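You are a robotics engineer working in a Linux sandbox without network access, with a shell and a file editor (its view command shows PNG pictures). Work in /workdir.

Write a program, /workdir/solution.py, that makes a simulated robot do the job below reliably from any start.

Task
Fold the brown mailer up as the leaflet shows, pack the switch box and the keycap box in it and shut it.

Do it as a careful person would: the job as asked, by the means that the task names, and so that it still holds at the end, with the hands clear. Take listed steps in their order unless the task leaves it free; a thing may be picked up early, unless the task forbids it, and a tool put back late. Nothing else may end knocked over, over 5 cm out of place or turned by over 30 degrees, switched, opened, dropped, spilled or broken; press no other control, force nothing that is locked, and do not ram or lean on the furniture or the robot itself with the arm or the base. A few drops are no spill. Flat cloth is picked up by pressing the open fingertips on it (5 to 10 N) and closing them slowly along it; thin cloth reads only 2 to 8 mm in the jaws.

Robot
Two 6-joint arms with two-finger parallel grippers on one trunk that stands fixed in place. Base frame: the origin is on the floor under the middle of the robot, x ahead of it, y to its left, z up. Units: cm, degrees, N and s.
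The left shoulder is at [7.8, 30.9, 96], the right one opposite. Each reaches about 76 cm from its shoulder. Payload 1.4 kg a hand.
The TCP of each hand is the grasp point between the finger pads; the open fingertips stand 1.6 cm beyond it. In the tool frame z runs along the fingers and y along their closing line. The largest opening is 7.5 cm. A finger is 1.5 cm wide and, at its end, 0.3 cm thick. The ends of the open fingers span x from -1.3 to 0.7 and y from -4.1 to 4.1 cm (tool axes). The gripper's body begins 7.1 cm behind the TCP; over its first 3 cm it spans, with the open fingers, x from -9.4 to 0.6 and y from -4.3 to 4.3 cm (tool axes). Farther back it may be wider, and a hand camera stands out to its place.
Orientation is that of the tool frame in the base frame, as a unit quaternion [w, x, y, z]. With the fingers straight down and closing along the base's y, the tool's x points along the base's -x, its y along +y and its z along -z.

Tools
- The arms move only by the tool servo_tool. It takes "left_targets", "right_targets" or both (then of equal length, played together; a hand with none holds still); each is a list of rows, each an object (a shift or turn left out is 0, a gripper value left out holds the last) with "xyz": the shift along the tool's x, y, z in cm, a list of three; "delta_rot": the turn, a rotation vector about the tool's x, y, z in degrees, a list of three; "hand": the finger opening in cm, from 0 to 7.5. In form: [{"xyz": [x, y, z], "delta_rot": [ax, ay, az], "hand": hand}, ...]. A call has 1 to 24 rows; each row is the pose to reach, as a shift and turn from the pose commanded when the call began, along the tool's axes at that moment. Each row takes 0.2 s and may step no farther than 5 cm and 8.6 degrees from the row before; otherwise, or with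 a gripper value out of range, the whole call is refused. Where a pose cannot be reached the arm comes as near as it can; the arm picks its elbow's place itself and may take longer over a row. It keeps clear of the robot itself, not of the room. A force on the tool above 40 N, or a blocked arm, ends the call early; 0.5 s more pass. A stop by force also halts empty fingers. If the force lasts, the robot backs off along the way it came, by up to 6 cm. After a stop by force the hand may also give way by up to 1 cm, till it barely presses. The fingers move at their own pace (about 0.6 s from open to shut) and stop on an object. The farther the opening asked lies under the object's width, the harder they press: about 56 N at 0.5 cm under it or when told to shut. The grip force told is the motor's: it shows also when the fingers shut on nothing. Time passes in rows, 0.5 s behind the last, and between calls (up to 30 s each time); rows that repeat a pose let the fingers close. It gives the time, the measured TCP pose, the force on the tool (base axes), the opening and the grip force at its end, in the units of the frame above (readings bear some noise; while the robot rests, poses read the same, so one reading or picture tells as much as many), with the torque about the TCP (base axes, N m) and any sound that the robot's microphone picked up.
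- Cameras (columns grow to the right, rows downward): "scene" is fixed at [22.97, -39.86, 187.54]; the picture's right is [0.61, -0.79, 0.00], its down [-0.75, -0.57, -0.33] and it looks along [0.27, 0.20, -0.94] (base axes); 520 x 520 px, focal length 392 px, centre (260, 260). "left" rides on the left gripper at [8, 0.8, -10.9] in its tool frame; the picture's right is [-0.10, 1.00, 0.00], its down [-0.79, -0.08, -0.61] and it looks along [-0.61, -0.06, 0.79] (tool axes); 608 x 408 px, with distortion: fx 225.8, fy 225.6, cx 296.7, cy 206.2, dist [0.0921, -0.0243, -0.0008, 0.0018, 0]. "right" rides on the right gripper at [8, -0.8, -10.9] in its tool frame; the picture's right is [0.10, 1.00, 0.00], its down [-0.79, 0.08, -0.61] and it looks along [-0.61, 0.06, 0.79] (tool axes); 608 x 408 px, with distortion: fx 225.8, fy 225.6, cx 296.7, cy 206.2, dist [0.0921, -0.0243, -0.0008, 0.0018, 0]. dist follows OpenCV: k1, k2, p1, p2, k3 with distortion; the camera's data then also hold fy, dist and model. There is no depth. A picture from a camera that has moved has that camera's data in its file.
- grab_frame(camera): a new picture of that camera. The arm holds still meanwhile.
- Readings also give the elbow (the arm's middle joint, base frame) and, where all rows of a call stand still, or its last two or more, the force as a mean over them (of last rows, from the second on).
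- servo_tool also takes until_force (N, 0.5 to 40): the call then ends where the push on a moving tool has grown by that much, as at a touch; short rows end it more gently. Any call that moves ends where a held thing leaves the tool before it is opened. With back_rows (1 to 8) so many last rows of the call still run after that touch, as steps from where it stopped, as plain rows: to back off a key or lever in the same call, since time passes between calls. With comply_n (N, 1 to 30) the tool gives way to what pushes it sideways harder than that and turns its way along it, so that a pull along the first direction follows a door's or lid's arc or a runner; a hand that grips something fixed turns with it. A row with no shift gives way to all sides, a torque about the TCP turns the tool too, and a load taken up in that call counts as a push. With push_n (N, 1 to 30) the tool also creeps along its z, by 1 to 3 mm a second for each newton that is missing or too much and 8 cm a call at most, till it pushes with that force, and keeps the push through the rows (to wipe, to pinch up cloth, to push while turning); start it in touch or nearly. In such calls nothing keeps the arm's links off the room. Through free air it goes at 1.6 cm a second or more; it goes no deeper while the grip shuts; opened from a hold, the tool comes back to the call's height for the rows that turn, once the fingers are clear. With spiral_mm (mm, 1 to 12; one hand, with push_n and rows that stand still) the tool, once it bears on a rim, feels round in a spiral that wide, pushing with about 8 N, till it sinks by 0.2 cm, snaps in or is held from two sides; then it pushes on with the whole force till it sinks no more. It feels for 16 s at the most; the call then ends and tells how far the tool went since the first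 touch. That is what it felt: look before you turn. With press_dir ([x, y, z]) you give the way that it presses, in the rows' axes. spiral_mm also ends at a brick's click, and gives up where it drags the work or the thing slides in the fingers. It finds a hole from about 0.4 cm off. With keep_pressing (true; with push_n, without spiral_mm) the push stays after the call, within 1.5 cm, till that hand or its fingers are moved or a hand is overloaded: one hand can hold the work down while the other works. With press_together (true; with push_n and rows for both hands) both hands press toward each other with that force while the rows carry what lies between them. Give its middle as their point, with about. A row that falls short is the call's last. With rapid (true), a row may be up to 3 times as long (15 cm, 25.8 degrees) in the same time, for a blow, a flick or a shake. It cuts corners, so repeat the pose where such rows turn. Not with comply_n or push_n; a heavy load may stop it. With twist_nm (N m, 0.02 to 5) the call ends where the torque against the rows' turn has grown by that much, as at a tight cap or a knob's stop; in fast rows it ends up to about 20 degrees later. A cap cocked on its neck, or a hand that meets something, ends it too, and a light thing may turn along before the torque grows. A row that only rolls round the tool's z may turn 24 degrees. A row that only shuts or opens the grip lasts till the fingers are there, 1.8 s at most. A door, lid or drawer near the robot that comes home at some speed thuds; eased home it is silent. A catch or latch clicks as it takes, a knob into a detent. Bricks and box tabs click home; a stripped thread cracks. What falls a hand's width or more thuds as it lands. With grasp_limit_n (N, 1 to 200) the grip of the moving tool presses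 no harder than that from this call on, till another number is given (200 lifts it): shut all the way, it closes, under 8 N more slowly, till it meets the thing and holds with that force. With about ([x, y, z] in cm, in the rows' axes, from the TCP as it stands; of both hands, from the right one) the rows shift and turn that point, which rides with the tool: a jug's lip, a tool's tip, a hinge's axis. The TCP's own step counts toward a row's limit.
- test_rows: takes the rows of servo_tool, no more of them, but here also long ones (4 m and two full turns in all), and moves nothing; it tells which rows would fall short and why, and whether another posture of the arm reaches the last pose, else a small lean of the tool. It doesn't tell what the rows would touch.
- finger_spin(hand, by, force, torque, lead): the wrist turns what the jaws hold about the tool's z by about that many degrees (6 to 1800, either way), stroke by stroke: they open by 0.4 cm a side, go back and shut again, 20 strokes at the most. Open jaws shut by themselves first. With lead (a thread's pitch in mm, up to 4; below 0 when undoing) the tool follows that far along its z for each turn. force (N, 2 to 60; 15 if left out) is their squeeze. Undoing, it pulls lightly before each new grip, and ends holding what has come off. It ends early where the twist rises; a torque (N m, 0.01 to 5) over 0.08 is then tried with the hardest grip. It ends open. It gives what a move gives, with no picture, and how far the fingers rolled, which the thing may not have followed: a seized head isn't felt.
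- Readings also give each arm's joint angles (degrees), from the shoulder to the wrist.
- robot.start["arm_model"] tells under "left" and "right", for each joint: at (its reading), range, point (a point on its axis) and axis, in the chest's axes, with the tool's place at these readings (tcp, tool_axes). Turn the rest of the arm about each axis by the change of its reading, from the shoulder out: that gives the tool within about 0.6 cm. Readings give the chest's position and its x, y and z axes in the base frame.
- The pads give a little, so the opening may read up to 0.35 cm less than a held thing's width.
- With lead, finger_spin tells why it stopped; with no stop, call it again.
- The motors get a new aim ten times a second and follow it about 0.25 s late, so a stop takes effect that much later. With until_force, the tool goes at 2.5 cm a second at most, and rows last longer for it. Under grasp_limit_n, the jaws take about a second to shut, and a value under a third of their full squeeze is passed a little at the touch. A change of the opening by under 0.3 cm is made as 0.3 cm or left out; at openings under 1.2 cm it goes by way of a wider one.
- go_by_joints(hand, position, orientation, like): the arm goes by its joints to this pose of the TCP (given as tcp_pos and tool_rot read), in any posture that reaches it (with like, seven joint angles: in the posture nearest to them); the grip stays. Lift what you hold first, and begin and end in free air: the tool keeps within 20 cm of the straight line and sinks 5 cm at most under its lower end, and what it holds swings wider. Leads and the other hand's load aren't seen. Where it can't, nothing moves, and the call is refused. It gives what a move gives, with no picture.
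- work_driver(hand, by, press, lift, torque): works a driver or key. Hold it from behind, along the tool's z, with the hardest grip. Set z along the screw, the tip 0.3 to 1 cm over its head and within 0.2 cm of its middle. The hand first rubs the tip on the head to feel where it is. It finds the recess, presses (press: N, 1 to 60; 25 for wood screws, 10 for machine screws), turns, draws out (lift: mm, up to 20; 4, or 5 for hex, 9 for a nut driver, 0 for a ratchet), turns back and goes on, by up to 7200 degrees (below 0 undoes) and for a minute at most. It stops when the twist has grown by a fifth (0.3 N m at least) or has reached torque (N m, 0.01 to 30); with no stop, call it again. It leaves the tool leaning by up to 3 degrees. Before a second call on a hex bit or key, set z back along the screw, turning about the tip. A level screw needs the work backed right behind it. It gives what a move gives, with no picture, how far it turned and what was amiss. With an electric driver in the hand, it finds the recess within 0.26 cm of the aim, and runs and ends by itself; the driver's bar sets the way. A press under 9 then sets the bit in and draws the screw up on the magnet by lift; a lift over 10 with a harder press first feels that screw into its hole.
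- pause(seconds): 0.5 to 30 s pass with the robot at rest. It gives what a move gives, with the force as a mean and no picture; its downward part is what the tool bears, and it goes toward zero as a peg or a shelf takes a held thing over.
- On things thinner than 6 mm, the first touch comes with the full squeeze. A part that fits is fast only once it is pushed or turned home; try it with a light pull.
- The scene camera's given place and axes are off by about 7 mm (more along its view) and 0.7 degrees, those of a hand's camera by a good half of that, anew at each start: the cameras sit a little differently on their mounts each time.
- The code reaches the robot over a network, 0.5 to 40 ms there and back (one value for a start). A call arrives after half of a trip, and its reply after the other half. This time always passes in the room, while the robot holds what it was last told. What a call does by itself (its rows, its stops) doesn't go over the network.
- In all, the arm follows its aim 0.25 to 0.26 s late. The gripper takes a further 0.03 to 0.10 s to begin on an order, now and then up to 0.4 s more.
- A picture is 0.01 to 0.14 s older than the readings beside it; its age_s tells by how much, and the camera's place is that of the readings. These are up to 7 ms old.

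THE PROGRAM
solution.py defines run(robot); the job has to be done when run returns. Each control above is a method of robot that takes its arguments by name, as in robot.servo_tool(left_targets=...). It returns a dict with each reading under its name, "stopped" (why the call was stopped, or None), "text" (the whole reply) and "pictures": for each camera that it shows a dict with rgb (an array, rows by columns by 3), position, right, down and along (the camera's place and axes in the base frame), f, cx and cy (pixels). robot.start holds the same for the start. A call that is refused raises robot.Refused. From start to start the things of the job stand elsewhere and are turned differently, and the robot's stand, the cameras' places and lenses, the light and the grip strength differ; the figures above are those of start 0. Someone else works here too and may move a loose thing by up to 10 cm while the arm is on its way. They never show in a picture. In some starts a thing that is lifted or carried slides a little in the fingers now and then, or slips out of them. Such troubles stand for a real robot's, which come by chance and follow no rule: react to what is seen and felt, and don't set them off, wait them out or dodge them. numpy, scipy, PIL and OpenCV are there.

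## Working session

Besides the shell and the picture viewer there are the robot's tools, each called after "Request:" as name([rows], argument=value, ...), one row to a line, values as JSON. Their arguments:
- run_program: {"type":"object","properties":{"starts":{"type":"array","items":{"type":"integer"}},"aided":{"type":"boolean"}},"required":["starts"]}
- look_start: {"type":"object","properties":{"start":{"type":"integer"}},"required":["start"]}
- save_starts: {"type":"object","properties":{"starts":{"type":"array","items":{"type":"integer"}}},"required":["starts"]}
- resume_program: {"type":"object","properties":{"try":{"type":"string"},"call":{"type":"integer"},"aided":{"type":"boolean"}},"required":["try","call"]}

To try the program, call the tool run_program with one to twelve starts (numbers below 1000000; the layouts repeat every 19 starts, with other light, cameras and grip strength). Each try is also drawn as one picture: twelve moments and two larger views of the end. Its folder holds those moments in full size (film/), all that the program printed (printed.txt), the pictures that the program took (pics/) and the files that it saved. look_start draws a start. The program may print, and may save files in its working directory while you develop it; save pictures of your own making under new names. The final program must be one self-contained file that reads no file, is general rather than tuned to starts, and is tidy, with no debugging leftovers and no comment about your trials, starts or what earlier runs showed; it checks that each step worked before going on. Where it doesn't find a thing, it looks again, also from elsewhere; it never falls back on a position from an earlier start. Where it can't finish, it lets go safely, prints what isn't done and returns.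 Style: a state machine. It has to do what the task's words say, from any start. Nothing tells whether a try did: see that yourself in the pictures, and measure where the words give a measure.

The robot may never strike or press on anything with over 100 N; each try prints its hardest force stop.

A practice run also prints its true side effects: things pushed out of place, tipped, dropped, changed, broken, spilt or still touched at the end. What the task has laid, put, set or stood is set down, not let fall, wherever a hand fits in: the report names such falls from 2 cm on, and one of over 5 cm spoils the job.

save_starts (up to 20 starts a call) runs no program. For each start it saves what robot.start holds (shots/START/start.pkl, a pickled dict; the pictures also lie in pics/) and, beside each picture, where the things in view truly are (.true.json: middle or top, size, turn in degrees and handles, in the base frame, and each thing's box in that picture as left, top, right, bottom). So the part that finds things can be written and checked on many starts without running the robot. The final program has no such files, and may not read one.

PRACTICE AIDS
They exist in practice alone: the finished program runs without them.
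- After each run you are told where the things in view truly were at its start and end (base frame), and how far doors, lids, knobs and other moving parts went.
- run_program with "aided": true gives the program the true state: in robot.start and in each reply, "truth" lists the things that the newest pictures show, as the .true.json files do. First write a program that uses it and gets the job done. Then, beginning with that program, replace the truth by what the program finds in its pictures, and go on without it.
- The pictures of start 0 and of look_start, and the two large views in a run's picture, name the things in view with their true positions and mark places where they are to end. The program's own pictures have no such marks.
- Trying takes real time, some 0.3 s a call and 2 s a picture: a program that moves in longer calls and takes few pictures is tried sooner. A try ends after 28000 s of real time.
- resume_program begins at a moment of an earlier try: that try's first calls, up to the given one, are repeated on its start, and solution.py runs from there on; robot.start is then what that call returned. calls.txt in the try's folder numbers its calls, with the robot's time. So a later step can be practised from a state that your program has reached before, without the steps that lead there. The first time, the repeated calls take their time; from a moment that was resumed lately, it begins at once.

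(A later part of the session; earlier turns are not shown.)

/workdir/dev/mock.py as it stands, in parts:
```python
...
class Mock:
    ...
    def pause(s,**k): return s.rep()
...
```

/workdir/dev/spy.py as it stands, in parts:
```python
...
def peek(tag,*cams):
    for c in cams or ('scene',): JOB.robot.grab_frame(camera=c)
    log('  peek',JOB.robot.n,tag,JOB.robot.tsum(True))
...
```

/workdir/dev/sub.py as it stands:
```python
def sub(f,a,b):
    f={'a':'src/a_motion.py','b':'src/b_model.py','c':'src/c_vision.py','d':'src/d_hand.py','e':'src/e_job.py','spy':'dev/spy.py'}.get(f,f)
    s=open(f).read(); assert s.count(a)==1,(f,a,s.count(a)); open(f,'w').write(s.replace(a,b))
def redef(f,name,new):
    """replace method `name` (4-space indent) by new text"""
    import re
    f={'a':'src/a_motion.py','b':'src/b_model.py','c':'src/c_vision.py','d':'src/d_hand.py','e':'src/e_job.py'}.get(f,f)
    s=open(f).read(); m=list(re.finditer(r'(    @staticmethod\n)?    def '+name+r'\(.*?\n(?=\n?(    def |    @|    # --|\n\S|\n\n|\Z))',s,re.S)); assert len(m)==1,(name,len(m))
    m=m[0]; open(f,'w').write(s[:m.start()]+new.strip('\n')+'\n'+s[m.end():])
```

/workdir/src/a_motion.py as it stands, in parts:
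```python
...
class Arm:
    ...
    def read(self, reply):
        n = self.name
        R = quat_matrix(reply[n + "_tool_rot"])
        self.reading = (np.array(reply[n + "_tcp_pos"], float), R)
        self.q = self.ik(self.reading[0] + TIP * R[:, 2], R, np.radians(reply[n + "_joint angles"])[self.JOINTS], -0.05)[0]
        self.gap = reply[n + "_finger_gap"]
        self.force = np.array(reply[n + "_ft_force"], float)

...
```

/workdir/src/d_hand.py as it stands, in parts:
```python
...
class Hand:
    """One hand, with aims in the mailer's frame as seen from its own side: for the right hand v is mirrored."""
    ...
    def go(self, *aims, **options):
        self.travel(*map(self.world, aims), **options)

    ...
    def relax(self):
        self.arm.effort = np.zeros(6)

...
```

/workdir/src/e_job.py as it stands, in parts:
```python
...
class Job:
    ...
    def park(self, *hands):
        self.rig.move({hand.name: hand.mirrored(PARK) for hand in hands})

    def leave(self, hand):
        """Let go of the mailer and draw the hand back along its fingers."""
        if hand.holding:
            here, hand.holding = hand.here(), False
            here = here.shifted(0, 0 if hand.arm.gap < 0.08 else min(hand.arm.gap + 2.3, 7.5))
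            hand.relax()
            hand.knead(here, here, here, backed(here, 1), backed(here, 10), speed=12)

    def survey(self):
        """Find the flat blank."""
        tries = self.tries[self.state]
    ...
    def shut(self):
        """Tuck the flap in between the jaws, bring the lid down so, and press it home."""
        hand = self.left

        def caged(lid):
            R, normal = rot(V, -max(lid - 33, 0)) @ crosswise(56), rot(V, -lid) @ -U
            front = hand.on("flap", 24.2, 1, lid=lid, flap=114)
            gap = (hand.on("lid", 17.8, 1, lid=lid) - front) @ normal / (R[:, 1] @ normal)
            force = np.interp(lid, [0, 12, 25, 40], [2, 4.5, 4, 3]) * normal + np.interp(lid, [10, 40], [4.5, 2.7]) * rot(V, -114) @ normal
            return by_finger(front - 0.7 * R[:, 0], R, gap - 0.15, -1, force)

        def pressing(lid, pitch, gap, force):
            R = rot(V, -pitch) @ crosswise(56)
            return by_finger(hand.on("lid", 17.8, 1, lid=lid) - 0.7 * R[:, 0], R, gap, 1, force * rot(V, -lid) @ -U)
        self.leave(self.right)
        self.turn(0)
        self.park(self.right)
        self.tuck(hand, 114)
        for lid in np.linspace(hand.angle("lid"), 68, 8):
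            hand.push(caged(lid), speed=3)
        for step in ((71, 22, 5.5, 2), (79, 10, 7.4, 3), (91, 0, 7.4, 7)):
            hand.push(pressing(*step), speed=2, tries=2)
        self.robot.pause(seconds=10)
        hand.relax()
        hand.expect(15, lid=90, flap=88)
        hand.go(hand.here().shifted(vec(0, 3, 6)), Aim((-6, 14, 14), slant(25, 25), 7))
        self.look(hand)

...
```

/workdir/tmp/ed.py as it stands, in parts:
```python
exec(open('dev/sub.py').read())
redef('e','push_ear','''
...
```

```bash
cd /workdir; dev/lg 1 "==|look|FAIL|END|call"; dev/tr "approach|park|look|turn|hold_side|_wing:|leave"
```

```text
#### runs/086_start14
== set_flap call 382 t622 M47.6,-0.1,0 B=90 be+=90 T=51 F=90 fe+=90 i+=100 o+=90 t+=79 t-=80| look 385 r q0.88 d-0.2,0.4,-3.0| look 398 r q0.79 d-0.1,0.4,-2.0
== bend_wing 1 call 398 t649 M47.7,-0.1,0 B=90 be+=90 T=76 F=90 fe+=90 i+=100 o+=90| look 401 r q0.92 d-0.1,0.1,-0.3
== squash_wing 1 call 407 t671 M47.7,-0.1,1 B=90 T=76 F=90 i+=100 o+=90 o-=90 w-=59| look 410 r q0.94 d-0.1,0.0,-1.0 w+5/-0| look 426 r q0.90 d-0.2,0.1,-0.0
== bend_wing 0 call 426 t695 M47.4,0.0,0 B=90 T=76 F=90 i+=100 o+=90 o-=90 w-=101| look 431 r q0.95 d-0.0,0.1,-0.2| look 436 l q0.96 d-0.2,-0.0,-0.4
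== squash_wing 0 call 442 t735 M47.5,0.3,0 B=90 F=90 fe-=90 i+=100 i-=100 o+=90 o-=90 w+=58 w-=100| look 445 l q0.94 d0.1,0.3,-0.9| look 465 l q0.96 d-0.2,0.1,-1.1
== shut call 465 t762 M47.6,0.1,0 B=90 T=76 F=90 fe-=90 i-=100 o+=90 o-=90 w+=101 w-=100| look 470 l q0.93 d0.2,-0.2,-1.0| look 522 l q0.94 d0.1,-0.1,0.1
END 525 M47.6,0.0,-3 F=89 fe+=89 fe-=89 i+=100 i-=100 o+=90 o-=90 w+=101 w-=100 swi 47.8,0.3,75.1 key 47.7,-0.3,76.8|
386 tuck:1503   r(4.7,0.4,21.4) e(-0.3,-0.2,-0.1) g5.02 M47.6,-0.1,0
387 tuck:1503   r(5.2,0.3,21.7) e(0.2,-0.3,0.3) g5.02 M47.6,-0.1,0
388 tuck:1503   r(5.0,0.8,21.0) e(-0.0,0.2,-0.4) g5.02 M47.6,-0.1,0
389 tuck:1503   r(5.1,0.5,21.6) e(0.1,-0.1,0.2) g5.02 M47.6,-0.1,0
390 tuck:1505   r(5.1,0.5,18.9) e(0.1,-0.1,-0.1) g5.02 M47.6,-0.1,0 T=56
391 tuck:1505   r(4.2,0.7,17.8) e(-0.1,0.1,0.1) g4.99 M47.6,-0.1,0 T=76
392 tuck:1505   r(4.4,0.7,16.4) e(0.3,0.1,0.2) g5.02 M47.6,-0.1,0 T=93
393 tuck:1505   r(3.6,0.9,15.2) e(-0.5,0.3,-1.0) g5.02 M47.6,-0.1,0 T=108
394 tuck:1505   r(4.3,1.2,13.9) e(-0.2,0.6,-0.9) g5.02 M47.6,-0.1,0 T=127
395 tuck:1505   r(4.3,1.1,14.0) e(-0.2,0.5,-0.9) g5.02 M47.6,-0.1,0
396 set_flap:1512 paus  M47.6,-0.1,0
397 set_flap:1514   r(4.9,7.7,22.7) e(0.1,0.1,0.1) g5.02 M47.7,-0.1,0 T=76
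471 tuck:1503   l(4.0,0.7,19.7) e(0.0,0.0,-0.3) g5.02 M47.2,0.0,-1
472 tuck:1503   l(4.3,0.5,20.2) e(0.3,-0.1,0.2) g5.02 M47.2,0.0,-1
473 tuck:1503   l(3.8,0.7,20.1) e(-0.2,0.1,0.1) g5.02 M47.2,0.0,-1
474 tuck:1503   l(4.1,0.6,20.2) e(0.1,0.0,0.2) g5.02 M47.2,0.0,-1
475 tuck:1505   l(3.9,0.6,17.3) e(-0.1,-0.0,-0.2) g5.02 M47.2,0.0,-1 L=2
476 tuck:1505   l(3.9,0.6,17.1) e(-0.1,0.0,-0.4) g5.02 M47.2,0.0,-1 T=79
478 tuck:1505   l(3.9,0.6,16.6) e(0.0,0.0,-0.1) g5.02 M47.2,0.0,-1 T=87
480 tuck:1505   l(3.8,0.7,15.7) e(-0.1,0.1,-0.2) g5.02 M47.2,0.0,-1 T=101
482 tuck:1505   l(4.1,0.9,14.8) e(-0.1,0.3,-0.3) g5.02 M47.2,0.0,-1 T=116
483 tuck:1505   l(4.3,0.7,14.9) e(0.2,0.1,-0.2) g5.02 M47.5,-0.1,-2
485 shut:1537   l(3.4,0.6,14.9) e(-0.2,-0.0,-0.4) g3.05 M48.3,0.0,-3 T=113 L=8
486 shut:1537   l(3.4,0.7,14.9) e(-0.2,0.1,-0.4) g3.05 M48.3,0.0,-3
488 shut:1537   l(2.1,0.6,14.6) e(-0.1,0.0,-0.0) g3.05 M48.1,0.1,-3 T=108 L=14
490 shut:1537   l(1.4,0.7,14.3) e(0.4,0.1,0.5) g3.36 M48.1,0.1,-3 T=105 L=18
491 shut:1537   l(0.8,0.6,13.9) e(-0.2,0.0,0.1) g3.12 M48.0,0.1,-3 T=108 L=23
493 shut:1537   l(0.4,0.6,13.4) e(0.3,0.0,0.7) g3.55 M47.9,0.1,-3 T=105 L=26
494 shut:1537   l(0.2,0.6,13.1) e(0.1,0.0,0.4) g3.53 M47.9,0.1,-3 L=28
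496 shut:1537   l(-0.9,0.6,12.0) e(-0.0,-0.0,0.3) g3.55 M47.9,0.1,-3 L=39
497 shut:1537   l(-0.9,0.6,11.8) e(-0.1,-0.0,0.2) g3.55 M47.9,0.1,-3
499 shut:1537   l(-1.9,0.5,10.4) e(-0.2,-0.1,-0.2) g3.55 M47.9,0.1,-3 L=52
500 shut:1537   l(-2.0,0.6,10.3) e(-0.2,-0.0,-0.3) g3.55 M47.9,0.1,-3
502 shut:1537   l(-2.6,0.6,9.0) e(-0.2,-0.0,-0.3) g3.55 M48.0,0.1,-3 L=62
503 shut:1537   l(-2.5,0.7,9.1) e(-0.1,0.1,-0.3) g3.53 M48.0,0.1,-3
505 shut:1537   l(-2.9,0.7,7.8) e(-0.0,0.1,-0.2) g3.53 M48.1,0.1,-3 L=70
506 shut:1537   l(-2.9,0.7,7.8) e(-0.1,0.1,-0.2) g3.53 M48.1,0.1,-3 T=105
508 shut:1539   l(-3.6,0.6,8.3) e(0.4,-0.0,0.4) g5.54 M47.8,0.0,-3 L=65
509 shut:1539   l(-3.6,0.6,8.3) e(0.3,-0.0,0.4) g5.54 M47.8,0.0,-3
510 shut:1539   l(-3.7,0.5,8.3) e(0.3,-0.1,0.4) g5.54 M47.8,0.0,-3
512 shut:1539   l(-5.6,0.6,6.8) e(-0.4,0.0,-0.6) g7.44 M47.6,0.0,-3 T=97 L=82
513 shut:1539   l(-5.7,0.7,6.9) e(-0.6,0.1,-0.5) g7.44 M47.6,0.0,-3
514 shut:1539   l(-5.6,0.8,7.0) e(-0.4,0.2,-0.4) g7.44 M47.6,0.0,-3
516 shut:1539   l(-5.3,1.0,6.2) e(0.0,0.4,-0.5) g7.44 M47.6,0.0,-3 T=88 L=91
517 shut:1539   l(-5.5,0.8,6.3) e(-0.2,0.2,-0.4) g7.44 M47.6,0.0,-3
518 shut:1539   l(-5.5,0.8,6.3) e(-0.2,0.2,-0.3) g7.44 M47.6,0.0,-3
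520 shut:1540 paus  M47.6,0.0,-3
521 shut:1543   l(-5.9,14.0,14.1) e(0.1,-0.0,0.1) g7.03 M47.6,0.0,-3
```

```bash
cd /workdir; cat > tmp/e.py <<'E'
exec(open('dev/sub.py').read())
sub('e','''R, gap - 0.15, -1, force)''','''R, gap - np.interp(lid, [30, 45], [0, 0.8]), -1, force)''')
sub('e','''        for step in ((71, 22, 5.5, 2), (79, 10, 7.4, 3), (91, 0, 7.4, 7)):
            hand.push(pressing(*step), speed=2, tries=2)
        self.robot.pause(seconds=10)
        hand.relax()
''','''        hand.relax()
        for step in ((72, 28, 4.6, 3), (76, 18, 6, 3), (82, 8, 7.4, 4), (92, 0, 7.4, 7)):
            hand.go(pressing(*step), speed=3); peek('q')
        self.robot.pause(seconds=10)
''')
E
python3 tmp/e.py; cat > tmp/x.py <<'E'
def XP(J):
    p=Hand.push
    def push(h,*a,**k): p(h,*a,**k); peek('p')
    Hand.push=push
    J.shut(); peek('end','left','scene'); J.park(J.left); J.robot.pause(seconds=30); peek('late')
E
dev/mk 1 "" runs/083_start14/st487.st tmp/x.py
```

```text
(no output)
```

Request:
resume_program(try="083_start14", call=487, aided=true)

```text
start 14: the program ran to its end; ended at 805 s after 35 calls; force stops 0; side effects: mailer lid is still touched; mailer flap is still touched; picture: runs/087_start14/film.png
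truly, at the start (base frame, cm): brown mailer middle [36.1, 0.4, 74.1], turned -77.0 degrees; switch box middle [42.2, 24.4, 74.8], turned -14.0 degrees; brown mailer inside top [36.5, 0.5, 74.3], turned -77.0 degrees; keycap box middle [35.9, -25.5, 74.8], turned -23.0 degrees; brown mailer right front ear middle [30.9, -11.9, 74.1], turned to -0.0 degrees (shut 90.0, open 0.0); brown mailer left inner wall middle [31.9, 18.0, 74.1], turned to -0.0 degrees (shut 90.0, open 0.0); brown mailer left wall top middle [32.6, 15.0, 74.1], turned to -0.0 degrees (shut 90.0, open 0.0); brown mailer left outer wall middle [33.4, 11.8, 74.1], turned to -0.0 degrees (shut 90.0, open 0.0); brown mailer right outer wall middle [38.8, -11.0, 74.1], turned to -0.0 degrees (shut 90.0, open 0.0); brown mailer left back ear middle [41.3, 12.7, 74.1], turned to 0.0 degrees (shut 90.0, open 0.0); brown mailer right wall top middle [39.6, -14.2, 74.1], turned to -0.0 degrees (shut 90.0, open 0.0); brown mailer right inner wall middle [40.3, -17.2, 74.1], turned to -0.0 degrees (shut 90.0, open 0.0); brown mailer front wall middle [28.3, -1.5, 74.1], turned to 0.0 degrees (shut 90.0, open 0.0); brown mailer left front ear middle [25.9, 9.0, 74.1], turned to -0.0 degrees (shut 90.0, open 0.0); brown mailer left lid wing middle [49.3, 13.7, 74.1], turned to 0.0 degrees (shut 90.0, open 0.0); brown mailer right back ear middle [46.3, -8.2, 74.1], turned to 0.0 degrees (shut 90.0, open 0.0)
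truly, at the end (base frame, cm): brown mailer middle [47.8, -0.1, 74.2], turned -92.0 degrees; switch box middle [47.6, 0.1, 75.1], turned -92.0 degrees; brown mailer inside top [48.2, -0.1, 74.3], turned -92.0 degrees; keycap box middle [47.7, -0.5, 76.8], turned 88.0 degrees; brown mailer tuck flap middle [46.2, -0.1, 86.4], turned to 113.2 degrees (shut 90.0, open 0.0); brown mailer lid middle [50.2, -0.2, 84.2], turned to 29.5 degrees (shut 90.0, open 0.0); brown mailer left lid wing middle [48.6, 7.2, 83.2], turned to 100.6 degrees (shut 90.0, open 0.0); brown mailer left wall top middle [48.0, 8.4, 80.0], turned to 78.5 degrees (shut 90.0, open 0.0); brown mailer right lid wing middle [48.2, -7.4, 83.2], turned to 100.5 degrees (shut 90.0, open 0.0); brown mailer front wall middle [42.6, 0.0, 77.0], turned to 89.8 degrees (shut 90.0, open 0.0); brown mailer back wall middle [52.8, -0.2, 77.1], turned to 91.3 degrees (shut 90.0, open 0.0); brown mailer left inner wall middle [48.0, 8.0, 77.3], turned to 100.7 degrees (shut 90.0, open 0.0); brown mailer left outer wall middle [48.0, 8.7, 77.1], turned to 89.6 degrees (shut 90.0, open 0.0); brown mailer right wall top middle [47.5, -8.6, 80.0], turned to 79.2 degrees (shut 90.0, open 0.0); brown mailer right outer wall middle [47.5, -9.0, 77.1], turned to 89.6 degrees (shut 90.0, open 0.0); folded teal t-shirt middle [46.4, -52.6, 76.9], turned -89.0 degrees
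truly, parts that move: brown mailer right front ear turns from 90 (shut) to 0 (open) degrees: -0 at the start, -0 to 89.5 on the way, 89.5 at the end; brown mailer left inner wall turns from 90 (shut) to 0 (open) degrees: -0 at the start, -0 to 100.7 on the way, 100.7 at the end; brown mailer left wall top turns from 90 (shut) to 0 (open) degrees: -0 at the start, -0 to 78.6 on the way, 78.5 at the end; brown mailer left outer wall turns from 90 (shut) to 0 (open) degrees: -0 at the start, -0 to 89.6 on the way, 89.6 at the end; brown mailer right outer wall turns from 90 (shut) to 0 (open) degrees: -0 at the start, -0 to 89.8 on the way, 89.6 at the end; brown mailer left back ear turns from 90 (shut) to 0 (open) degrees: 0 at the start, 0 to 0 on the way, 0 at the end; brown mailer right wall top turns from 90 (shut) to 0 (open) degrees: -0 at the start, -0 to 79.8 on the way, 79.2 at the end; brown mailer right inner wall turns from 90 (shut) to 0 (open) degrees: -0 at the start, -0 to 100.6 on the way, 99.9 at the end
```

```bash
cd /workdir; dev/lg 1 "==|look|FAIL|END|call"; dev/tr "approach|park|look|turn|hold_side|_wing:|leave|tuck"; dev/mk 1 "" runs/086_start14/st465.st tmp/x.py
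```

```text
#### runs/087_start14
  look 492 l q0.92 d0.2,-0.1,-0.6| call 519 ['stopped in row 2 (left hand): the held thing left the tool; the commanded pose is now the measured one']
FAIL 519 Slipped stopped in row 2 (left hand): the held thing left the tool; the commanded pose is now the measured one ['push:790', 'go:778', 'travel:773', 'move:210', 'send:227'] M47.8,-0.1,-2 B=91 T=113 F=90 fe-=90 i+=101 i-=100 L=30 o-=90 w+=101 w-=100|
507 shut:1537   l(3.2,0.5,14.9) e(-0.5,-0.1,-0.4) g3.17 M47.6,0.1,-2 T=116 L=4
508 shut:1537   l(3.2,0.5,14.9) e(-0.5,-0.1,-0.4) g3.17 M47.6,0.1,-2
510 shut:1537   l(2.0,0.7,14.5) e(-0.4,0.0,-0.2) g3.17 M47.5,0.2,-2 L=9
511 shut:1537   l(2.0,0.7,14.5) e(-0.4,0.1,-0.2) g3.17 M47.5,0.2,-2
513 shut:1537   l(1.4,0.7,14.1) e(0.3,0.1,0.3) g3.31 M47.5,0.2,-2 L=13
514 shut:1537   l(1.3,0.7,14.0) e(0.2,0.1,0.2) g3.34 M47.5,0.2,-2
516 shut:1537   l(0.9,0.7,13.6) e(0.7,0.1,0.9) g3.65 M47.4,0.2,-2 L=16
517 shut:1537   l(0.5,0.7,13.3) e(0.4,0.0,0.6) g3.67 M47.4,0.2,-2 L=19
519 shut:1537   l(-0.3,0.4,12.9) e(0.8,-0.2,1.2) g3.36 M47.8,-0.1,-2 T=113 L=30
```

Request:
resume_program(try="086_start14", call=465, aided=true)

```text
start 14: the program ran to its end; ended at 786 s after 34 calls; force stops 0; side effects: mailer lid is still touched; mailer flap is still touched; picture: runs/088_start14/film.png
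truly, at the start (base frame, cm): brown mailer middle [36.1, 0.4, 74.1], turned -77.0 degrees; switch box middle [42.2, 24.4, 74.8], turned -14.0 degrees; brown mailer inside top [36.5, 0.5, 74.3], turned -77.0 degrees; keycap box middle [35.9, -25.5, 74.8], turned -23.0 degrees; brown mailer right front ear middle [30.9, -11.9, 74.1], turned to -0.0 degrees (shut 90.0, open 0.0); brown mailer left inner wall middle [31.9, 18.0, 74.1], turned to -0.0 degrees (shut 90.0, open 0.0); brown mailer left wall top middle [32.6, 15.0, 74.1], turned to -0.0 degrees (shut 90.0, open 0.0); brown mailer left outer wall middle [33.4, 11.8, 74.1], turned to -0.0 degrees (shut 90.0, open 0.0); brown mailer right outer wall middle [38.8, -11.0, 74.1], turned to -0.0 degrees (shut 90.0, open 0.0); brown mailer left back ear middle [41.3, 12.7, 74.1], turned to 0.0 degrees (shut 90.0, open 0.0); brown mailer right wall top middle [39.6, -14.2, 74.1], turned to -0.0 degrees (shut 90.0, open 0.0); brown mailer right inner wall middle [40.3, -17.2, 74.1], turned to -0.0 degrees (shut 90.0, open 0.0); brown mailer front wall middle [28.3, -1.5, 74.1], turned to 0.0 degrees (shut 90.0, open 0.0); brown mailer left front ear middle [25.9, 9.0, 74.1], turned to -0.0 degrees (shut 90.0, open 0.0); brown mailer left lid wing middle [49.3, 13.7, 74.1], turned to 0.0 degrees (shut 90.0, open 0.0); brown mailer right back ear middle [46.3, -8.2, 74.1], turned to 0.0 degrees (shut 90.0, open 0.0)
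truly, at the end (base frame, cm): brown mailer middle [47.4, -0.2, 74.1], turned -91.0 degrees; switch box middle [47.5, 0.1, 75.1], turned -92.0 degrees; brown mailer inside top [47.8, -0.2, 74.3], turned -91.0 degrees; keycap box middle [47.7, -0.4, 76.8], turned 89.0 degrees; brown mailer tuck flap middle [46.2, -0.1, 86.8], turned to 113.1 degrees (shut 90.0, open 0.0); brown mailer lid middle [50.1, -0.2, 84.4], turned to 26.7 degrees (shut 90.0, open 0.0); brown mailer left lid wing middle [48.4, 7.1, 83.4], turned to 100.7 degrees (shut 90.0, open 0.0); brown mailer right lid wing middle [48.1, -7.5, 83.4], turned to 100.4 degrees (shut 90.0, open 0.0); brown mailer left wall top middle [47.7, 8.4, 80.0], turned to 78.7 degrees (shut 90.0, open 0.0); brown mailer front wall middle [42.3, 0.0, 77.0], turned to 89.7 degrees (shut 90.0, open 0.0); brown mailer back wall middle [52.5, -0.3, 77.1], turned to 91.3 degrees (shut 90.0, open 0.0); brown mailer left inner wall middle [47.6, 8.0, 77.3], turned to 100.5 degrees (shut 90.0, open 0.0); brown mailer left outer wall middle [47.7, 8.7, 77.1], turned to 89.6 degrees (shut 90.0, open 0.0); brown mailer right wall top middle [47.2, -8.7, 80.0], turned to 79.4 degrees (shut 90.0, open 0.0); brown mailer right outer wall middle [47.2, -9.0, 77.1], turned to 89.6 degrees (shut 90.0, open 0.0); folded teal t-shirt middle [46.4, -52.6, 76.9], turned -89.0 degrees
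truly, parts that move: brown mailer right front ear turns from 90 (shut) to 0 (open) degrees: -0 at the start, -0 to -0 on the way, -0 at the end; brown mailer left inner wall turns from 90 (shut) to 0 (open) degrees: -0 at the start, -0 to 100.5 on the way, 100.5 at the end; brown mailer left wall top turns from 90 (shut) to 0 (open) degrees: -0 at the start, -0 to 78.9 on the way, 78.7 at the end; brown mailer left outer wall turns from 90 (shut) to 0 (open) degrees: -0 at the start, -0 to 89.6 on the way, 89.6 at the end; brown mailer right outer wall turns from 90 (shut) to 0 (open) degrees: -0 at the start, -0 to 90.3 on the way, 89.6 at the end; brown mailer left back ear turns from 90 (shut) to 0 (open) degrees: 0 at the start, 0 to 89.5 on the way, 89.5 at the end; brown mailer right wall top turns from 90 (shut) to 0 (open) degrees: -0 at the start, -0 to 80.4 on the way, 79.4 at the end; brown mailer right inner wall turns from 90 (shut) to 0 (open) degrees: -0 at the start, -0 to 100.4 on the way, 99.8 at the end
```

```bash
cd /workdir; dev/lg 1 "==|look|FAIL|END|call"; dev/tr "approach|park|look|turn|hold_side|_wing:|leave|tuck"
```

```text
#### runs/088_start14
  look 470 l q0.92 d0.2,-0.1,-0.8| call 496 ['stopped in row 2 (left hand): the held thing left the tool; the commanded pose is now the measured one']
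FAIL 496 Slipped stopped in row 2 (left hand): the held thing left the tool; the commanded pose is now the measured one ['push:790', 'go:778', 'travel:773', 'move:210', 'send:227'] M47.4,-0.2,-1 B=91 be+=90 T=113 F=90 fe+=90 i+=100 i-=100 L=27 w+=101 w-=100|
484 shut:1537   l(3.1,0.6,14.9) e(-0.6,-0.0,-0.4) g3.22 M47.3,0.0,-1 T=116
485 shut:1537   l(3.2,0.7,14.8) e(-0.5,0.1,-0.5) g3.24 M47.3,0.0,-1
487 shut:1537   l(2.1,0.6,14.6) e(-0.2,0.0,-0.0) g3.24 M47.3,0.1,-1 L=8
488 shut:1537   l(2.1,0.7,14.6) e(-0.3,0.1,-0.1) g3.24 M47.3,0.1,-1
490 shut:1537   l(1.7,0.6,14.3) e(0.5,0.0,0.5) g3.24 M47.3,0.1,-1 L=11
491 shut:1537   l(1.3,0.7,14.0) e(0.2,0.0,0.2) g3.24 M47.3,0.1,-1 L=14
493 shut:1537   l(0.8,0.6,13.5) e(0.6,0.0,0.7) g3.67 M47.3,0.1,-1 L=17
494 shut:1537   l(0.5,0.6,13.1) e(0.4,0.0,0.4) g3.72 M47.3,0.1,-1 L=20
496 shut:1537   l(-0.0,0.4,13.1) e(1.0,-0.2,1.4) g3.41 M47.4,-0.2,-1 T=113 L=27
```

```bash
cd /workdir; ls; wc -l src/*; cat src/a_motion.py
```

```text
__pycache__
dev
pics
runs
shots
solution.py
src
start0
tmp
  257 src/a_motion.py
  130 src/b_model.py
  319 src/c_vision.py
  119 src/d_hand.py
  768 src/e_job.py
 1593 total
import numpy as np
import cv2

HANDS = ("left", "right")
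UP = np.array([0.0, 0.0, 1.0])
TIP = 1.4            # from the TCP to the fingertips, cm


# ---------------------------------------------------------------- geometry

def vec(*a):
    return np.array(a, float)


def unit(v):
    v = np.asarray(v, float)
    return v / np.linalg.norm(v)


def exp_rot(v):
    return cv2.Rodrigues(np.asarray(v, float))[0]


def log_rot(R):
    w = 0.5 * vec(R[2, 1] - R[1, 2], R[0, 2] - R[2, 0], R[1, 0] - R[0, 1])
    s, c = np.linalg.norm(w), 0.5 * (np.trace(R) - 1)
    if s < 1e-5:
        return w if c > 0 else cv2.Rodrigues(R)[0].ravel()
    return w * np.arctan2(s, c) / s


def rot(axis, deg):
    return exp_rot(unit(axis) * np.radians(deg))


def square(R):
    u, _, vt = np.linalg.svd(R)
    return u @ vt


def quat_matrix(q):
    w, x, y, z = unit(q)
    return np.array([[1 - 2 * (y * y + z * z), 2 * (x * y - w * z), 2 * (x * z + w * y)],
                     [2 * (x * y + w * z), 1 - 2 * (x * x + z * z), 2 * (y * z - w * x)],
                     [2 * (x * z - w * y), 2 * (y * z + w * x), 1 - 2 * (x * x + y * y)]])


def heading(deg):
    return vec(np.cos(np.radians(deg)), np.sin(np.radians(deg)), 0)


def wrap(deg):
    return (deg + 180) % 360 - 180


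def lean(toward, deg, yaw):
    """Tool axes: upright with the camera looking along yaw, then the fingers swung by deg toward a heading."""
    upright = np.column_stack([-heading(yaw), heading(yaw + 90), -UP])
    return rot(heading(toward - 90), deg) @ upright


class Aim:
    """A fingertip pose, with the jaw opening and the force that the tip is to exert."""

    def __init__(self, p, R, grip=None, force=(0, 0, 0)):
        self.p, self.R, self.grip, self.force = np.array(p, float), R, grip, np.array(force, float)

    def toward(self, other, s):
        R = self.R @ exp_rot(s * log_rot(self.R.T @ other.R))
        return Aim(self.p + s * (other.p - self.p), R, other.grip, self.force + s * (other.force - self.force))

    def shifted(self, d, grip=None, force=(0, 0, 0)):
        return Aim(self.p + d, self.R, grip, force)


# ---------------------------------------------------------------- arms

class Blocked(Exception):
    """A move ended early."""


class Slipped(Blocked):
    """A move ended because the jaws lost what they held."""


class Arm:
    """One arm: kinematics, calibration, and aims that make up for the joints' friction and softness."""

    PLAY = np.radians([0.26, 0.12, 0.55, 0.45, 0.42, 0.38])     # lag of a moving joint behind its aim
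    SAG = np.radians([0, 0.27, -0.1, 0, 0, 0])
    STIFFNESS = vec(80, 80, 80, 10, 10, 10) * 100               # N cm / rad
    JOINTS = [0, 1, 3, 4, 5, 6]

    def __init__(self, name, start):
        model, k = start["arm_model"][name], self.JOINTS
        chest = np.array(start["chest position"], float)
        self.name = name
        self.home = np.radians(model["at"])[k]
        self.limits = np.radians(model["range"])[k]
        self.points = np.array(model["point"])[k] + chest
        self.axes = np.array([unit(a) for a in np.array(model["axis"])[k]])
        self.R0 = square(np.array(model["tool_axes"]).T)
        self.p0 = np.array(model["tcp"]) + chest + TIP * self.R0[:, 2]
        self.offset = np.zeros(6)        # true joint angles less the read ones
        self.read(start)
        self.resync()

    def fk(self, q):
        """Fingertip place, tool axes and Jacobian."""
        R, t, points, axes = np.eye(3), np.zeros(3), np.empty((6, 3)), np.empty((6, 3))
        for i in range(6):
            points[i], axes[i] = R @ self.points[i] + t, R @ self.axes[i]
            r = exp_rot(self.axes[i] * (q[i] - self.home[i]))
            t, R = t + R @ (self.points[i] - r @ self.points[i]), R @ r
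        p = R @ self.p0 + t
        return p, R @ self.R0, np.vstack([np.cross(axes, p - points).T, axes.T])

    def ik(self, p, R, q, margin=0.0):
        """Joint angles nearest to a pose, and what is left of the error; the tip's place goes before its axes."""
        weight = vec(1, 1, 1, 6, 6, 6)
        low, high = self.limits[:, 0] + margin, self.limits[:, 1] - margin
        low[2] += 3 * margin
        for _ in range(40):
            here, axes, J = self.fk(q)
            e, J = weight * np.r_[p - here, log_rot(R @ axes.T)], weight[:, None] * J
            step = np.linalg.solve(J.T @ J + 0.3 * np.eye(6), J.T @ e)
            free = ~((q <= low) & (step < 0) | (q >= high) & (step > 0))
            if not free.all():
                J = J * free
                step = np.linalg.solve(J.T @ J + 0.3 * np.eye(6), J.T @ e)
            q = np.clip(q + step * min(1.0, 0.4 / (np.abs(step).max() + 1e-12)), low, high)
            if np.abs(step).max() < 1e-4:
                break
        return q, np.linalg.norm(e)

    def read(self, reply):
        n = self.name
        R = quat_matrix(reply[n + "_tool_rot"])
        self.reading = (np.array(reply[n + "_tcp_pos"], float), R)
        self.q = self.ik(self.reading[0] + TIP * R[:, 2], R, np.radians(reply[n + "_joint angles"])[self.JOINTS], -0.05)[0]
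        self.gap = reply[n + "_finger_gap"]
        self.force = np.array(reply[n + "_ft_force"], float)

    def pose(self):
        """Where the fingertips truly are."""
        return Aim(*self.fk(self.q + self.offset)[:2])

    def resync(self):
        self.sent = self.reading
        self.goal, self.q_goal = self.pose(), self.q.copy()
        self.lead, self.nudge, self.effort = np.zeros(6), np.zeros(6), np.zeros(6)

    def command(self, aim):
        """The TCP pose to send so that the fingertips get to aim."""
        q = self.ik(aim.p, aim.R, self.q_goal + self.offset, np.radians(5))[0] - self.offset
        step = q - self.q_goal
        self.lead = np.clip(self.lead + 6 * step / np.radians(0.5), -1, 1)
        self.nudge *= np.exp(-np.abs(step) / np.radians(2))
        self.goal, self.q_goal = aim, q
        _, R, J = self.fk(q)
        shoulder = vec(0, 1, 0, 0, 0, 0) * np.radians(abs(J[2, 1] - np.cross(J[3:, 1], 13 * R[:, 2])[2]))
        q = q + self.lead * (self.PLAY + 0.019 * shoulder) + self.SAG - 0.01 * shoulder
        q = q + self.nudge + self.effort + J[:3].T @ aim.force / self.STIFFNESS
        p, R, _ = self.fk(np.clip(q, self.limits[:, 0] + 0.03, self.limits[:, 1] - 0.03))
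        return p - TIP * R[:, 2], R

    def miss(self):
        return self.fk(self.q_goal + self.offset)[0] - self.pose().p

    def correct(self):
        """Lean each joint's aim toward what is left of its error."""
        J = self.fk(self.q_goal)[2] * vec(1, 1, 1, 12, 12, 12)[:, None]
        e = np.linalg.solve(J.T @ J + 60 * np.eye(6), J.T @ J @ (self.q_goal - self.q))
        off = np.abs(e) > np.radians(0.1)
        self.nudge = np.clip(self.nudge + 0.8 * e * (off & (self.lead * np.sign(e) > 0.7)), -0.05, 0.05)
        self.lead = np.where(off, np.sign(e), self.lead)

    def strain(self, most):
        """Push harder toward the aim, by no more than so many newtons."""
        levers = np.maximum(np.linalg.norm(self.fk(self.q_goal)[2][:3], axis=0), 6)
        effort = self.effort + 0.9 * (self.q_goal - self.q)
        self.effort = np.clip(effort, -most * levers / self.STIFFNESS, most * levers / self.STIFFNESS)


class Rig:
    """Both arms, moved along paths of fingertip aims."""

    def __init__(self, robot):
        self.robot, self.reply, self.heard = robot, robot.start, ""
        self.arms = {h: Arm(h, robot.start) for h in HANDS}

    def take(self, reply):
        self.reply = reply
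        self.heard += " ".join(line for line in reply["text"].split("\n") if "click" in line or "thud" in line)
        for arm in self.arms.values():
            arm.read(reply)

    def move(self, paths, speed=18.0, **options):
        """Play the hands' paths together, point by point; speed in cm/s."""
        paths = {h: p if isinstance(p, list) else [p] for h, p in paths.items()}
        rows = {h: [] for h in paths}
        for k in range(max(map(len, paths.values()))):
            legs = {h: (self.arms[h].goal, p[min(k, len(p) - 1)]) for h, p in paths.items()}
            count = max(max(np.linalg.norm(b.p - a.p) / (0.2 * speed), np.linalg.norm(log_rot(a.R.T @ b.R)) / 0.11,
                            np.linalg.norm(b.force - a.force) / 2.0, 1) for a, b in legs.values())
            count = int(np.ceil(count - 1e-6))
            for i in range(1, count + 1):
                for h, (a, b) in legs.items():
                    rows[h].append((*self.arms[h].command(a.toward(b, i / count)), b.grip))
        self.send(rows, options)

    def send(self, rows, options):
        rows = self.subdivide(rows)
        for first in range(0, len(next(iter(rows.values()))), 24):
            targets = {}
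            for h, line in rows.items():
                p0, R0 = self.arms[h].sent
                targets[h + "_targets"] = [
                    {"xyz": (R0.T @ (p - p0)).tolist(), "delta_rot": np.degrees(log_rot(R0.T @ R)).tolist(),
                     **({} if grip is None else {"hand": float(grip)})} for p, R, grip in line[first:first + 24]]
                self.arms[h].sent = line[first:first + 24][-1][:2]
            self.take(self.robot.servo_tool(**targets, **options))
            if self.reply["stopped"] or "out of reach" in self.reply["text"]:
                for h in rows:
                    self.arms[h].resync()
                why = self.reply["stopped"] or next(line for line in self.reply["text"].split("\n") if "out of reach" in line)
                raise (Slipped if "left the tool" in why else Blocked)(why)

    def subdivide(self, rows):
        """Split the rows that step farther than the servo allows."""
        last = {h: Aim(*self.arms[h].sent) for h in rows}
        out = {h: [] for h in rows}
        for step in zip(*rows.values()):
            aims = {h: Aim(*row) for h, row in zip(rows, step)}
            count = int(1 + max(max(np.linalg.norm(a.p - last[h].p) / 4.7, np.linalg.norm(log_rot(last[h].R.T @ a.R)) / 0.14)
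                                for h, a in aims.items()))
            for h, a in aims.items():
                out[h] += [(b.p, b.R, b.grip) for b in (last[h].toward(a, (i + 1) / count) for i in range(count))]
            last = aims
        return out

    def settle(self, hands, within=0.15, tries=3):
        """Bring the hands onto their aims by what the readings tell."""
        for _ in range(tries):
            off = [self.arms[h] for h in hands if np.linalg.norm(self.arms[h].miss()) > within]
            if not off:
                break
            for arm in off:
                arm.correct()
            self.move({arm.name: arm.goal for arm in off})

    def anchor(self, hand):
        """In free air, give the servo an absolute aim; rows count from it."""
        self.arms[hand].resync()
        self.take(self.robot.go_by_joints(hand=hand, position=self.reply[hand + "_tcp_pos"],
                                          orientation=self.reply[hand + "_tool_rot"],
                                          like=self.reply[hand + "_joint angles"]))
```

```bash
cd /workdir; cat src/b_model.py src/d_hand.py
```

```text
# ---------------------------------------------------------------- the mailer and the boxes

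TABLE = 74.0         # height of the table top
BOARD = 0.3          # thickness of the card
MID = BOARD / 2


def whole(half):
    return half + [(u, -v) for u, v in half[::-1] if v]


def cut_blank():
    """The flat blank's panels as name: (parent, point on the crease, direction away from it, outline).

    u runs from the floor's middle toward the lid and v to the left; a name's last sign tells the side.
    """
    panels = {
        "floor": (None, (0, 0), (1, 0), whole([(-5.15, 8.85), (5.15, 8.85)])),
        "front": ("floor", (-5.15, 0), (-1, 0), whole([(-9.9, 0), (-10.2, 0.7), (-10.9, 1), (-10.9, 8.5), (-5.15, 8.5)])),
        "back": ("floor", (5.15, 0), (1, 0), whole([(5.15, 8.5), (11, 8.5)])),
        "lid": ("back", (11, 0), (1, 0), whole([(11, 7.75), (20.93, 7.75)])),
        "flap": ("lid", (20.93, 0), (1, 0), whole([(20.93, 7.3), (24.5, 7.2), (25.6, 6.7), (26.05, 5.7)])),
    }
    ear = [(5.5, 8.5), (5.5, 13), (5.8, 13.3), (9.2, 13.3), (10.75, 11), (10.75, 8.5)]
    wing = [(11.2, 7.75), (11.9, 9.6), (13.5, 11.3), (15.8, 12.65), (18.3, 12.65), (20.2, 7.75)]
    for s, tag in ((1, "+"), (-1, "-")):
        for name, parent, crease, outline in (
                ("front_ear", "front", 8.5, [(-u, v) for u, v in ear]),
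                ("back_ear", "back", 8.5, ear),
                ("wing", "lid", 7.75, wing),
                ("outer", "floor", 8.85, [(-5.15, 8.85), (-5.15, 14.62), (5.15, 14.62), (5.15, 8.85)]),
                ("top", "outer" + tag, 14.62, [(-4.8, 14.62), (-4.8, 15.32), (4.8, 15.32), (4.8, 14.62)]),
                ("inner", "top" + tag, 15.32, [(-4.75, 15.32), (-4.75, 20.95), (4.75, 20.95), (4.75, 15.32)])):
            panels[name + tag] = (parent, (0, s * crease), (0, s), [(u, s * v) for u, v in outline])
    return panels


PANELS = cut_blank()
NAMES = list(PANELS)
CREASES = NAMES[1:]


def lineage(name):
    """The creases that carry a panel."""
    return [] if name == "floor" else [name] + lineage(PANELS[name][0])


def panel_raster():
    """The flat blank at ten cells to the cm, each cell holding its panel's number."""
    raster = np.full((600, 600), -1, np.int32)
    for k, name in enumerate(NAMES):
        cv2.fillPoly(raster, [np.int32(np.round(np.array(PANELS[name][3])[:, ::-1] * 10 + 300))], k)
    return raster


RASTER = panel_raster()


def panel_at(uv):
    cell = np.clip(uv * 10 + 300.5, 0, 599).astype(int)
    return RASTER[cell[..., 0], cell[..., 1]]


def rim_samples():
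    """Points along the panels' outlines: place, outward normal, panel, and the crease they lie on (or -1)."""
    rows = []
    for k, name in enumerate(NAMES):
        outline = np.array(PANELS[name][3], float)
        for a, b in zip(outline, np.roll(outline, -1, 0)):
            count, d = int(np.linalg.norm(b - a) / 0.5), unit(b - a)
            n = vec(d[1], -d[0]) * (1 if panel_at((a + b) / 2 + 0.2 * vec(-d[1], d[0])) == k else -1)
            for i in range(count if count > 1 else 0):
                p = a + (b - a) * (i + 0.5) / count
                other = panel_at(p + 0.16 * n)
                joined = other >= 0 and (PANELS[name][0] == NAMES[other] or PANELS[NAMES[other]][0] == name)
                rows.append((*p, *n, k, max(k, other) if joined else -1))
    rows = np.array(rows)
    return rows[:, :2], rows[:, 2:4], rows[:, 4].astype(int), rows[:, 5].astype(int)


RIM, RIM_NORMAL, RIM_PANEL, RIM_CREASE = rim_samples()


class Mailer:
    """Where the mailer's floor lies, and how far each crease is folded."""

    def __init__(self, x, y, yaw):
        self.pose = vec(x, y, yaw)
        self.fold = dict.fromkeys(CREASES, 0.0)
        self.doubt = {}                  # how far off the angle of each crease that has been worked may be

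    def frames(self, **fold):
        """For each panel the turn and shift that take it from the flat blank to its place, in the floor's axes."""
        frames = {"floor": (np.eye(3), np.zeros(3))}
        for name in CREASES:
            parent, pivot, away, _ = PANELS[name]
            R, t = frames[parent]
            r = exp_rot(np.radians(fold.get(name, self.fold[name])) * vec(away[1], -away[0], 0))
            pivot = vec(*pivot, MID)
            frames[name] = (R @ r, t + R @ (pivot - r @ pivot))
        return frames

    def place(self):
        return rot(UP, self.pose[2]), vec(*self.pose[:2], TABLE)

    def placed(self):
        """The panels' turns and the shifts of their middle planes, in the base frame."""
        R0, t0 = self.place()
        R, t = map(np.array, zip(*self.frames().values()))
        return R0 @ R, (t + MID * R[:, :, 2]) @ R0.T + t0

    def polygons(self):
        return [np.array(PANELS[name][3]) @ R[:, :2].T + t for name, R, t in zip(NAMES, *self.placed())]


class Box:
    """One of the things to pack; pose is its middle and the heading of its length."""

    HEIGHT = 1.7

    def __init__(self, name, length, width, colour):
        self.name, self.length, self.width, self.colour = name, length, width, colour
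        self.pose, self.base, self.packed = None, TABLE, False

    def corners(self, pose):
        along, across = self.length / 2 * heading(pose[2]), self.width / 2 * heading(pose[2] + 90)
        return np.array([vec(*pose[:2], self.base + z) + a * along + b * across
                         for z in (0, self.HEIGHT) for a, b in ((1, 1), (1, -1), (-1, -1), (-1, 1))])


# ---------------------------------------------------------------- hands at work on the mailer

U, V = vec(1, 0, 0), vec(0, 1, 0)


class Setback(Exception):
    """A step didn't work; the hands are to let go and take stock."""


def polar(deg):
    return np.cos(np.radians(deg)), np.sin(np.radians(deg))


def slant(inward, forward):
    """Tool axes with the jaws closing across v, the fingers swung toward the mailer's middle and toward its lid."""
    return rot(U, -inward) @ lean(0, forward, 0)


def crosswise(inward):
    """Tool axes with the jaws closing along u and the fingers swung toward the mailer's middle."""
    return lean(-90, inward, -90)


def by_finger(p, R, gap, finger, force=(0, 0, 0)):
    """The aim that puts the pad of one finger (+1 or -1 along the tool's y) at p."""
    return Aim(np.asarray(p) - finger * gap / 2 * R[:, 1], R, gap, force)


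def backed(aim, distance):
    return Aim(aim.p - distance * aim.R[:, 2], aim.R, aim.grip)


def gripping(aim, grip, rows=4):
    """Rows that stand still while the jaws move."""
    return [Aim(aim.p, aim.R, grip, aim.force)] * rows


class Hand:
    """One hand, with aims in the mailer's frame as seen from its own side: for the right hand v is mirrored."""

    def __init__(self, name, rig, mailer):
        self.name, self.rig, self.arm, self.mailer = name, rig, rig.arms[name], mailer
        self.sign = 1 if name == "left" else -1
        self.mirror = np.diag([1.0, self.sign, 1.0])
        self.latched = False             # whether the side wall on this hand's side is locked
        self.holding = False             # whether the hand has stayed on the mailer

    def mirrored(self, aim):
        m = self.mirror
        return Aim(m @ aim.p, m @ aim.R @ m, aim.grip, m @ aim.force)

    def world(self, aim):
        (R, t), aim = self.mailer.place(), self.mirrored(aim)
        return Aim(R @ aim.p + t, R @ aim.R, aim.grip, R @ aim.force)

    def local(self, aim):
        R, t = self.mailer.place()
        return self.mirrored(Aim(R.T @ (aim.p - t), R.T @ aim.R, aim.grip, R.T @ aim.force))

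    def here(self):
        return self.local(self.arm.goal)

    def travel(self, *aims, speed=18.0, settle=False):
        """Move through aims given in the base frame."""
        self.rig.move({self.name: list(aims)}, speed)
        if settle:
            self.rig.settle([self.name])

    def go(self, *aims, **options):
        self.travel(*map(self.world, aims), **options)

    def knead(self, *aims, **options):
        """Like go, for moves in which the card may give way in the jaws."""
        for _ in range(3):
            try:
                return self.go(*aims, **options)
            except Slipped:
                aims = aims[-1:] * 3

    def push(self, *aims, speed=4.0, tries=1):
        """Move against resistance, and push harder where the hand falls short."""
        self.go(*aims, speed=speed)
        for _ in range(tries):
            if np.linalg.norm(self.arm.miss()) > 0.25:
                self.arm.strain(6)
                self.travel(self.arm.goal)

    def relax(self):
        self.arm.effort = np.zeros(6)

    def crease(self, name):
        return name if name in PANELS else name + ("+" if self.sign > 0 else "-")

    def angle(self, name):
        return self.mailer.fold[self.crease(name)]

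    def expect(self, doubt, **fold):
        """Note the angles that creases should have now, give or take doubt."""
        for name, angle in fold.items():
            self.mailer.fold[self.crease(name)], self.mailer.doubt[self.crease(name)] = angle, doubt
            if not doubt:
                del self.mailer.doubt[self.crease(name)]

    def on(self, panel, u, v, w=0.0, **fold):
        """Where a point of the flat blank gets to, with some creases at other angles than now."""
        R, t = self.mailer.frames(**{self.crease(name): angle for name, angle in fold.items()})[self.crease(panel)]
        return self.mirror @ (R @ self.mirror @ vec(u, v, w) + t)

    def natural(self, p):
        """The tool axes that come easiest to the arm at a point on the table."""
        x, y = p[0] - 8, p[1] - 31 * self.sign
        toward = np.degrees(np.arctan2(y, x))
        return lean(toward, np.interp(np.hypot(x, y), [36, 44, 66], [0, 8, 54]), toward)

    def reaches(self, aim):
        """Whether the arm gets to an aim in the base frame with room to spare in its joints."""
        return self.arm.ik(aim.p, aim.R, self.arm.q, np.radians(10))[1] < 0.3
```

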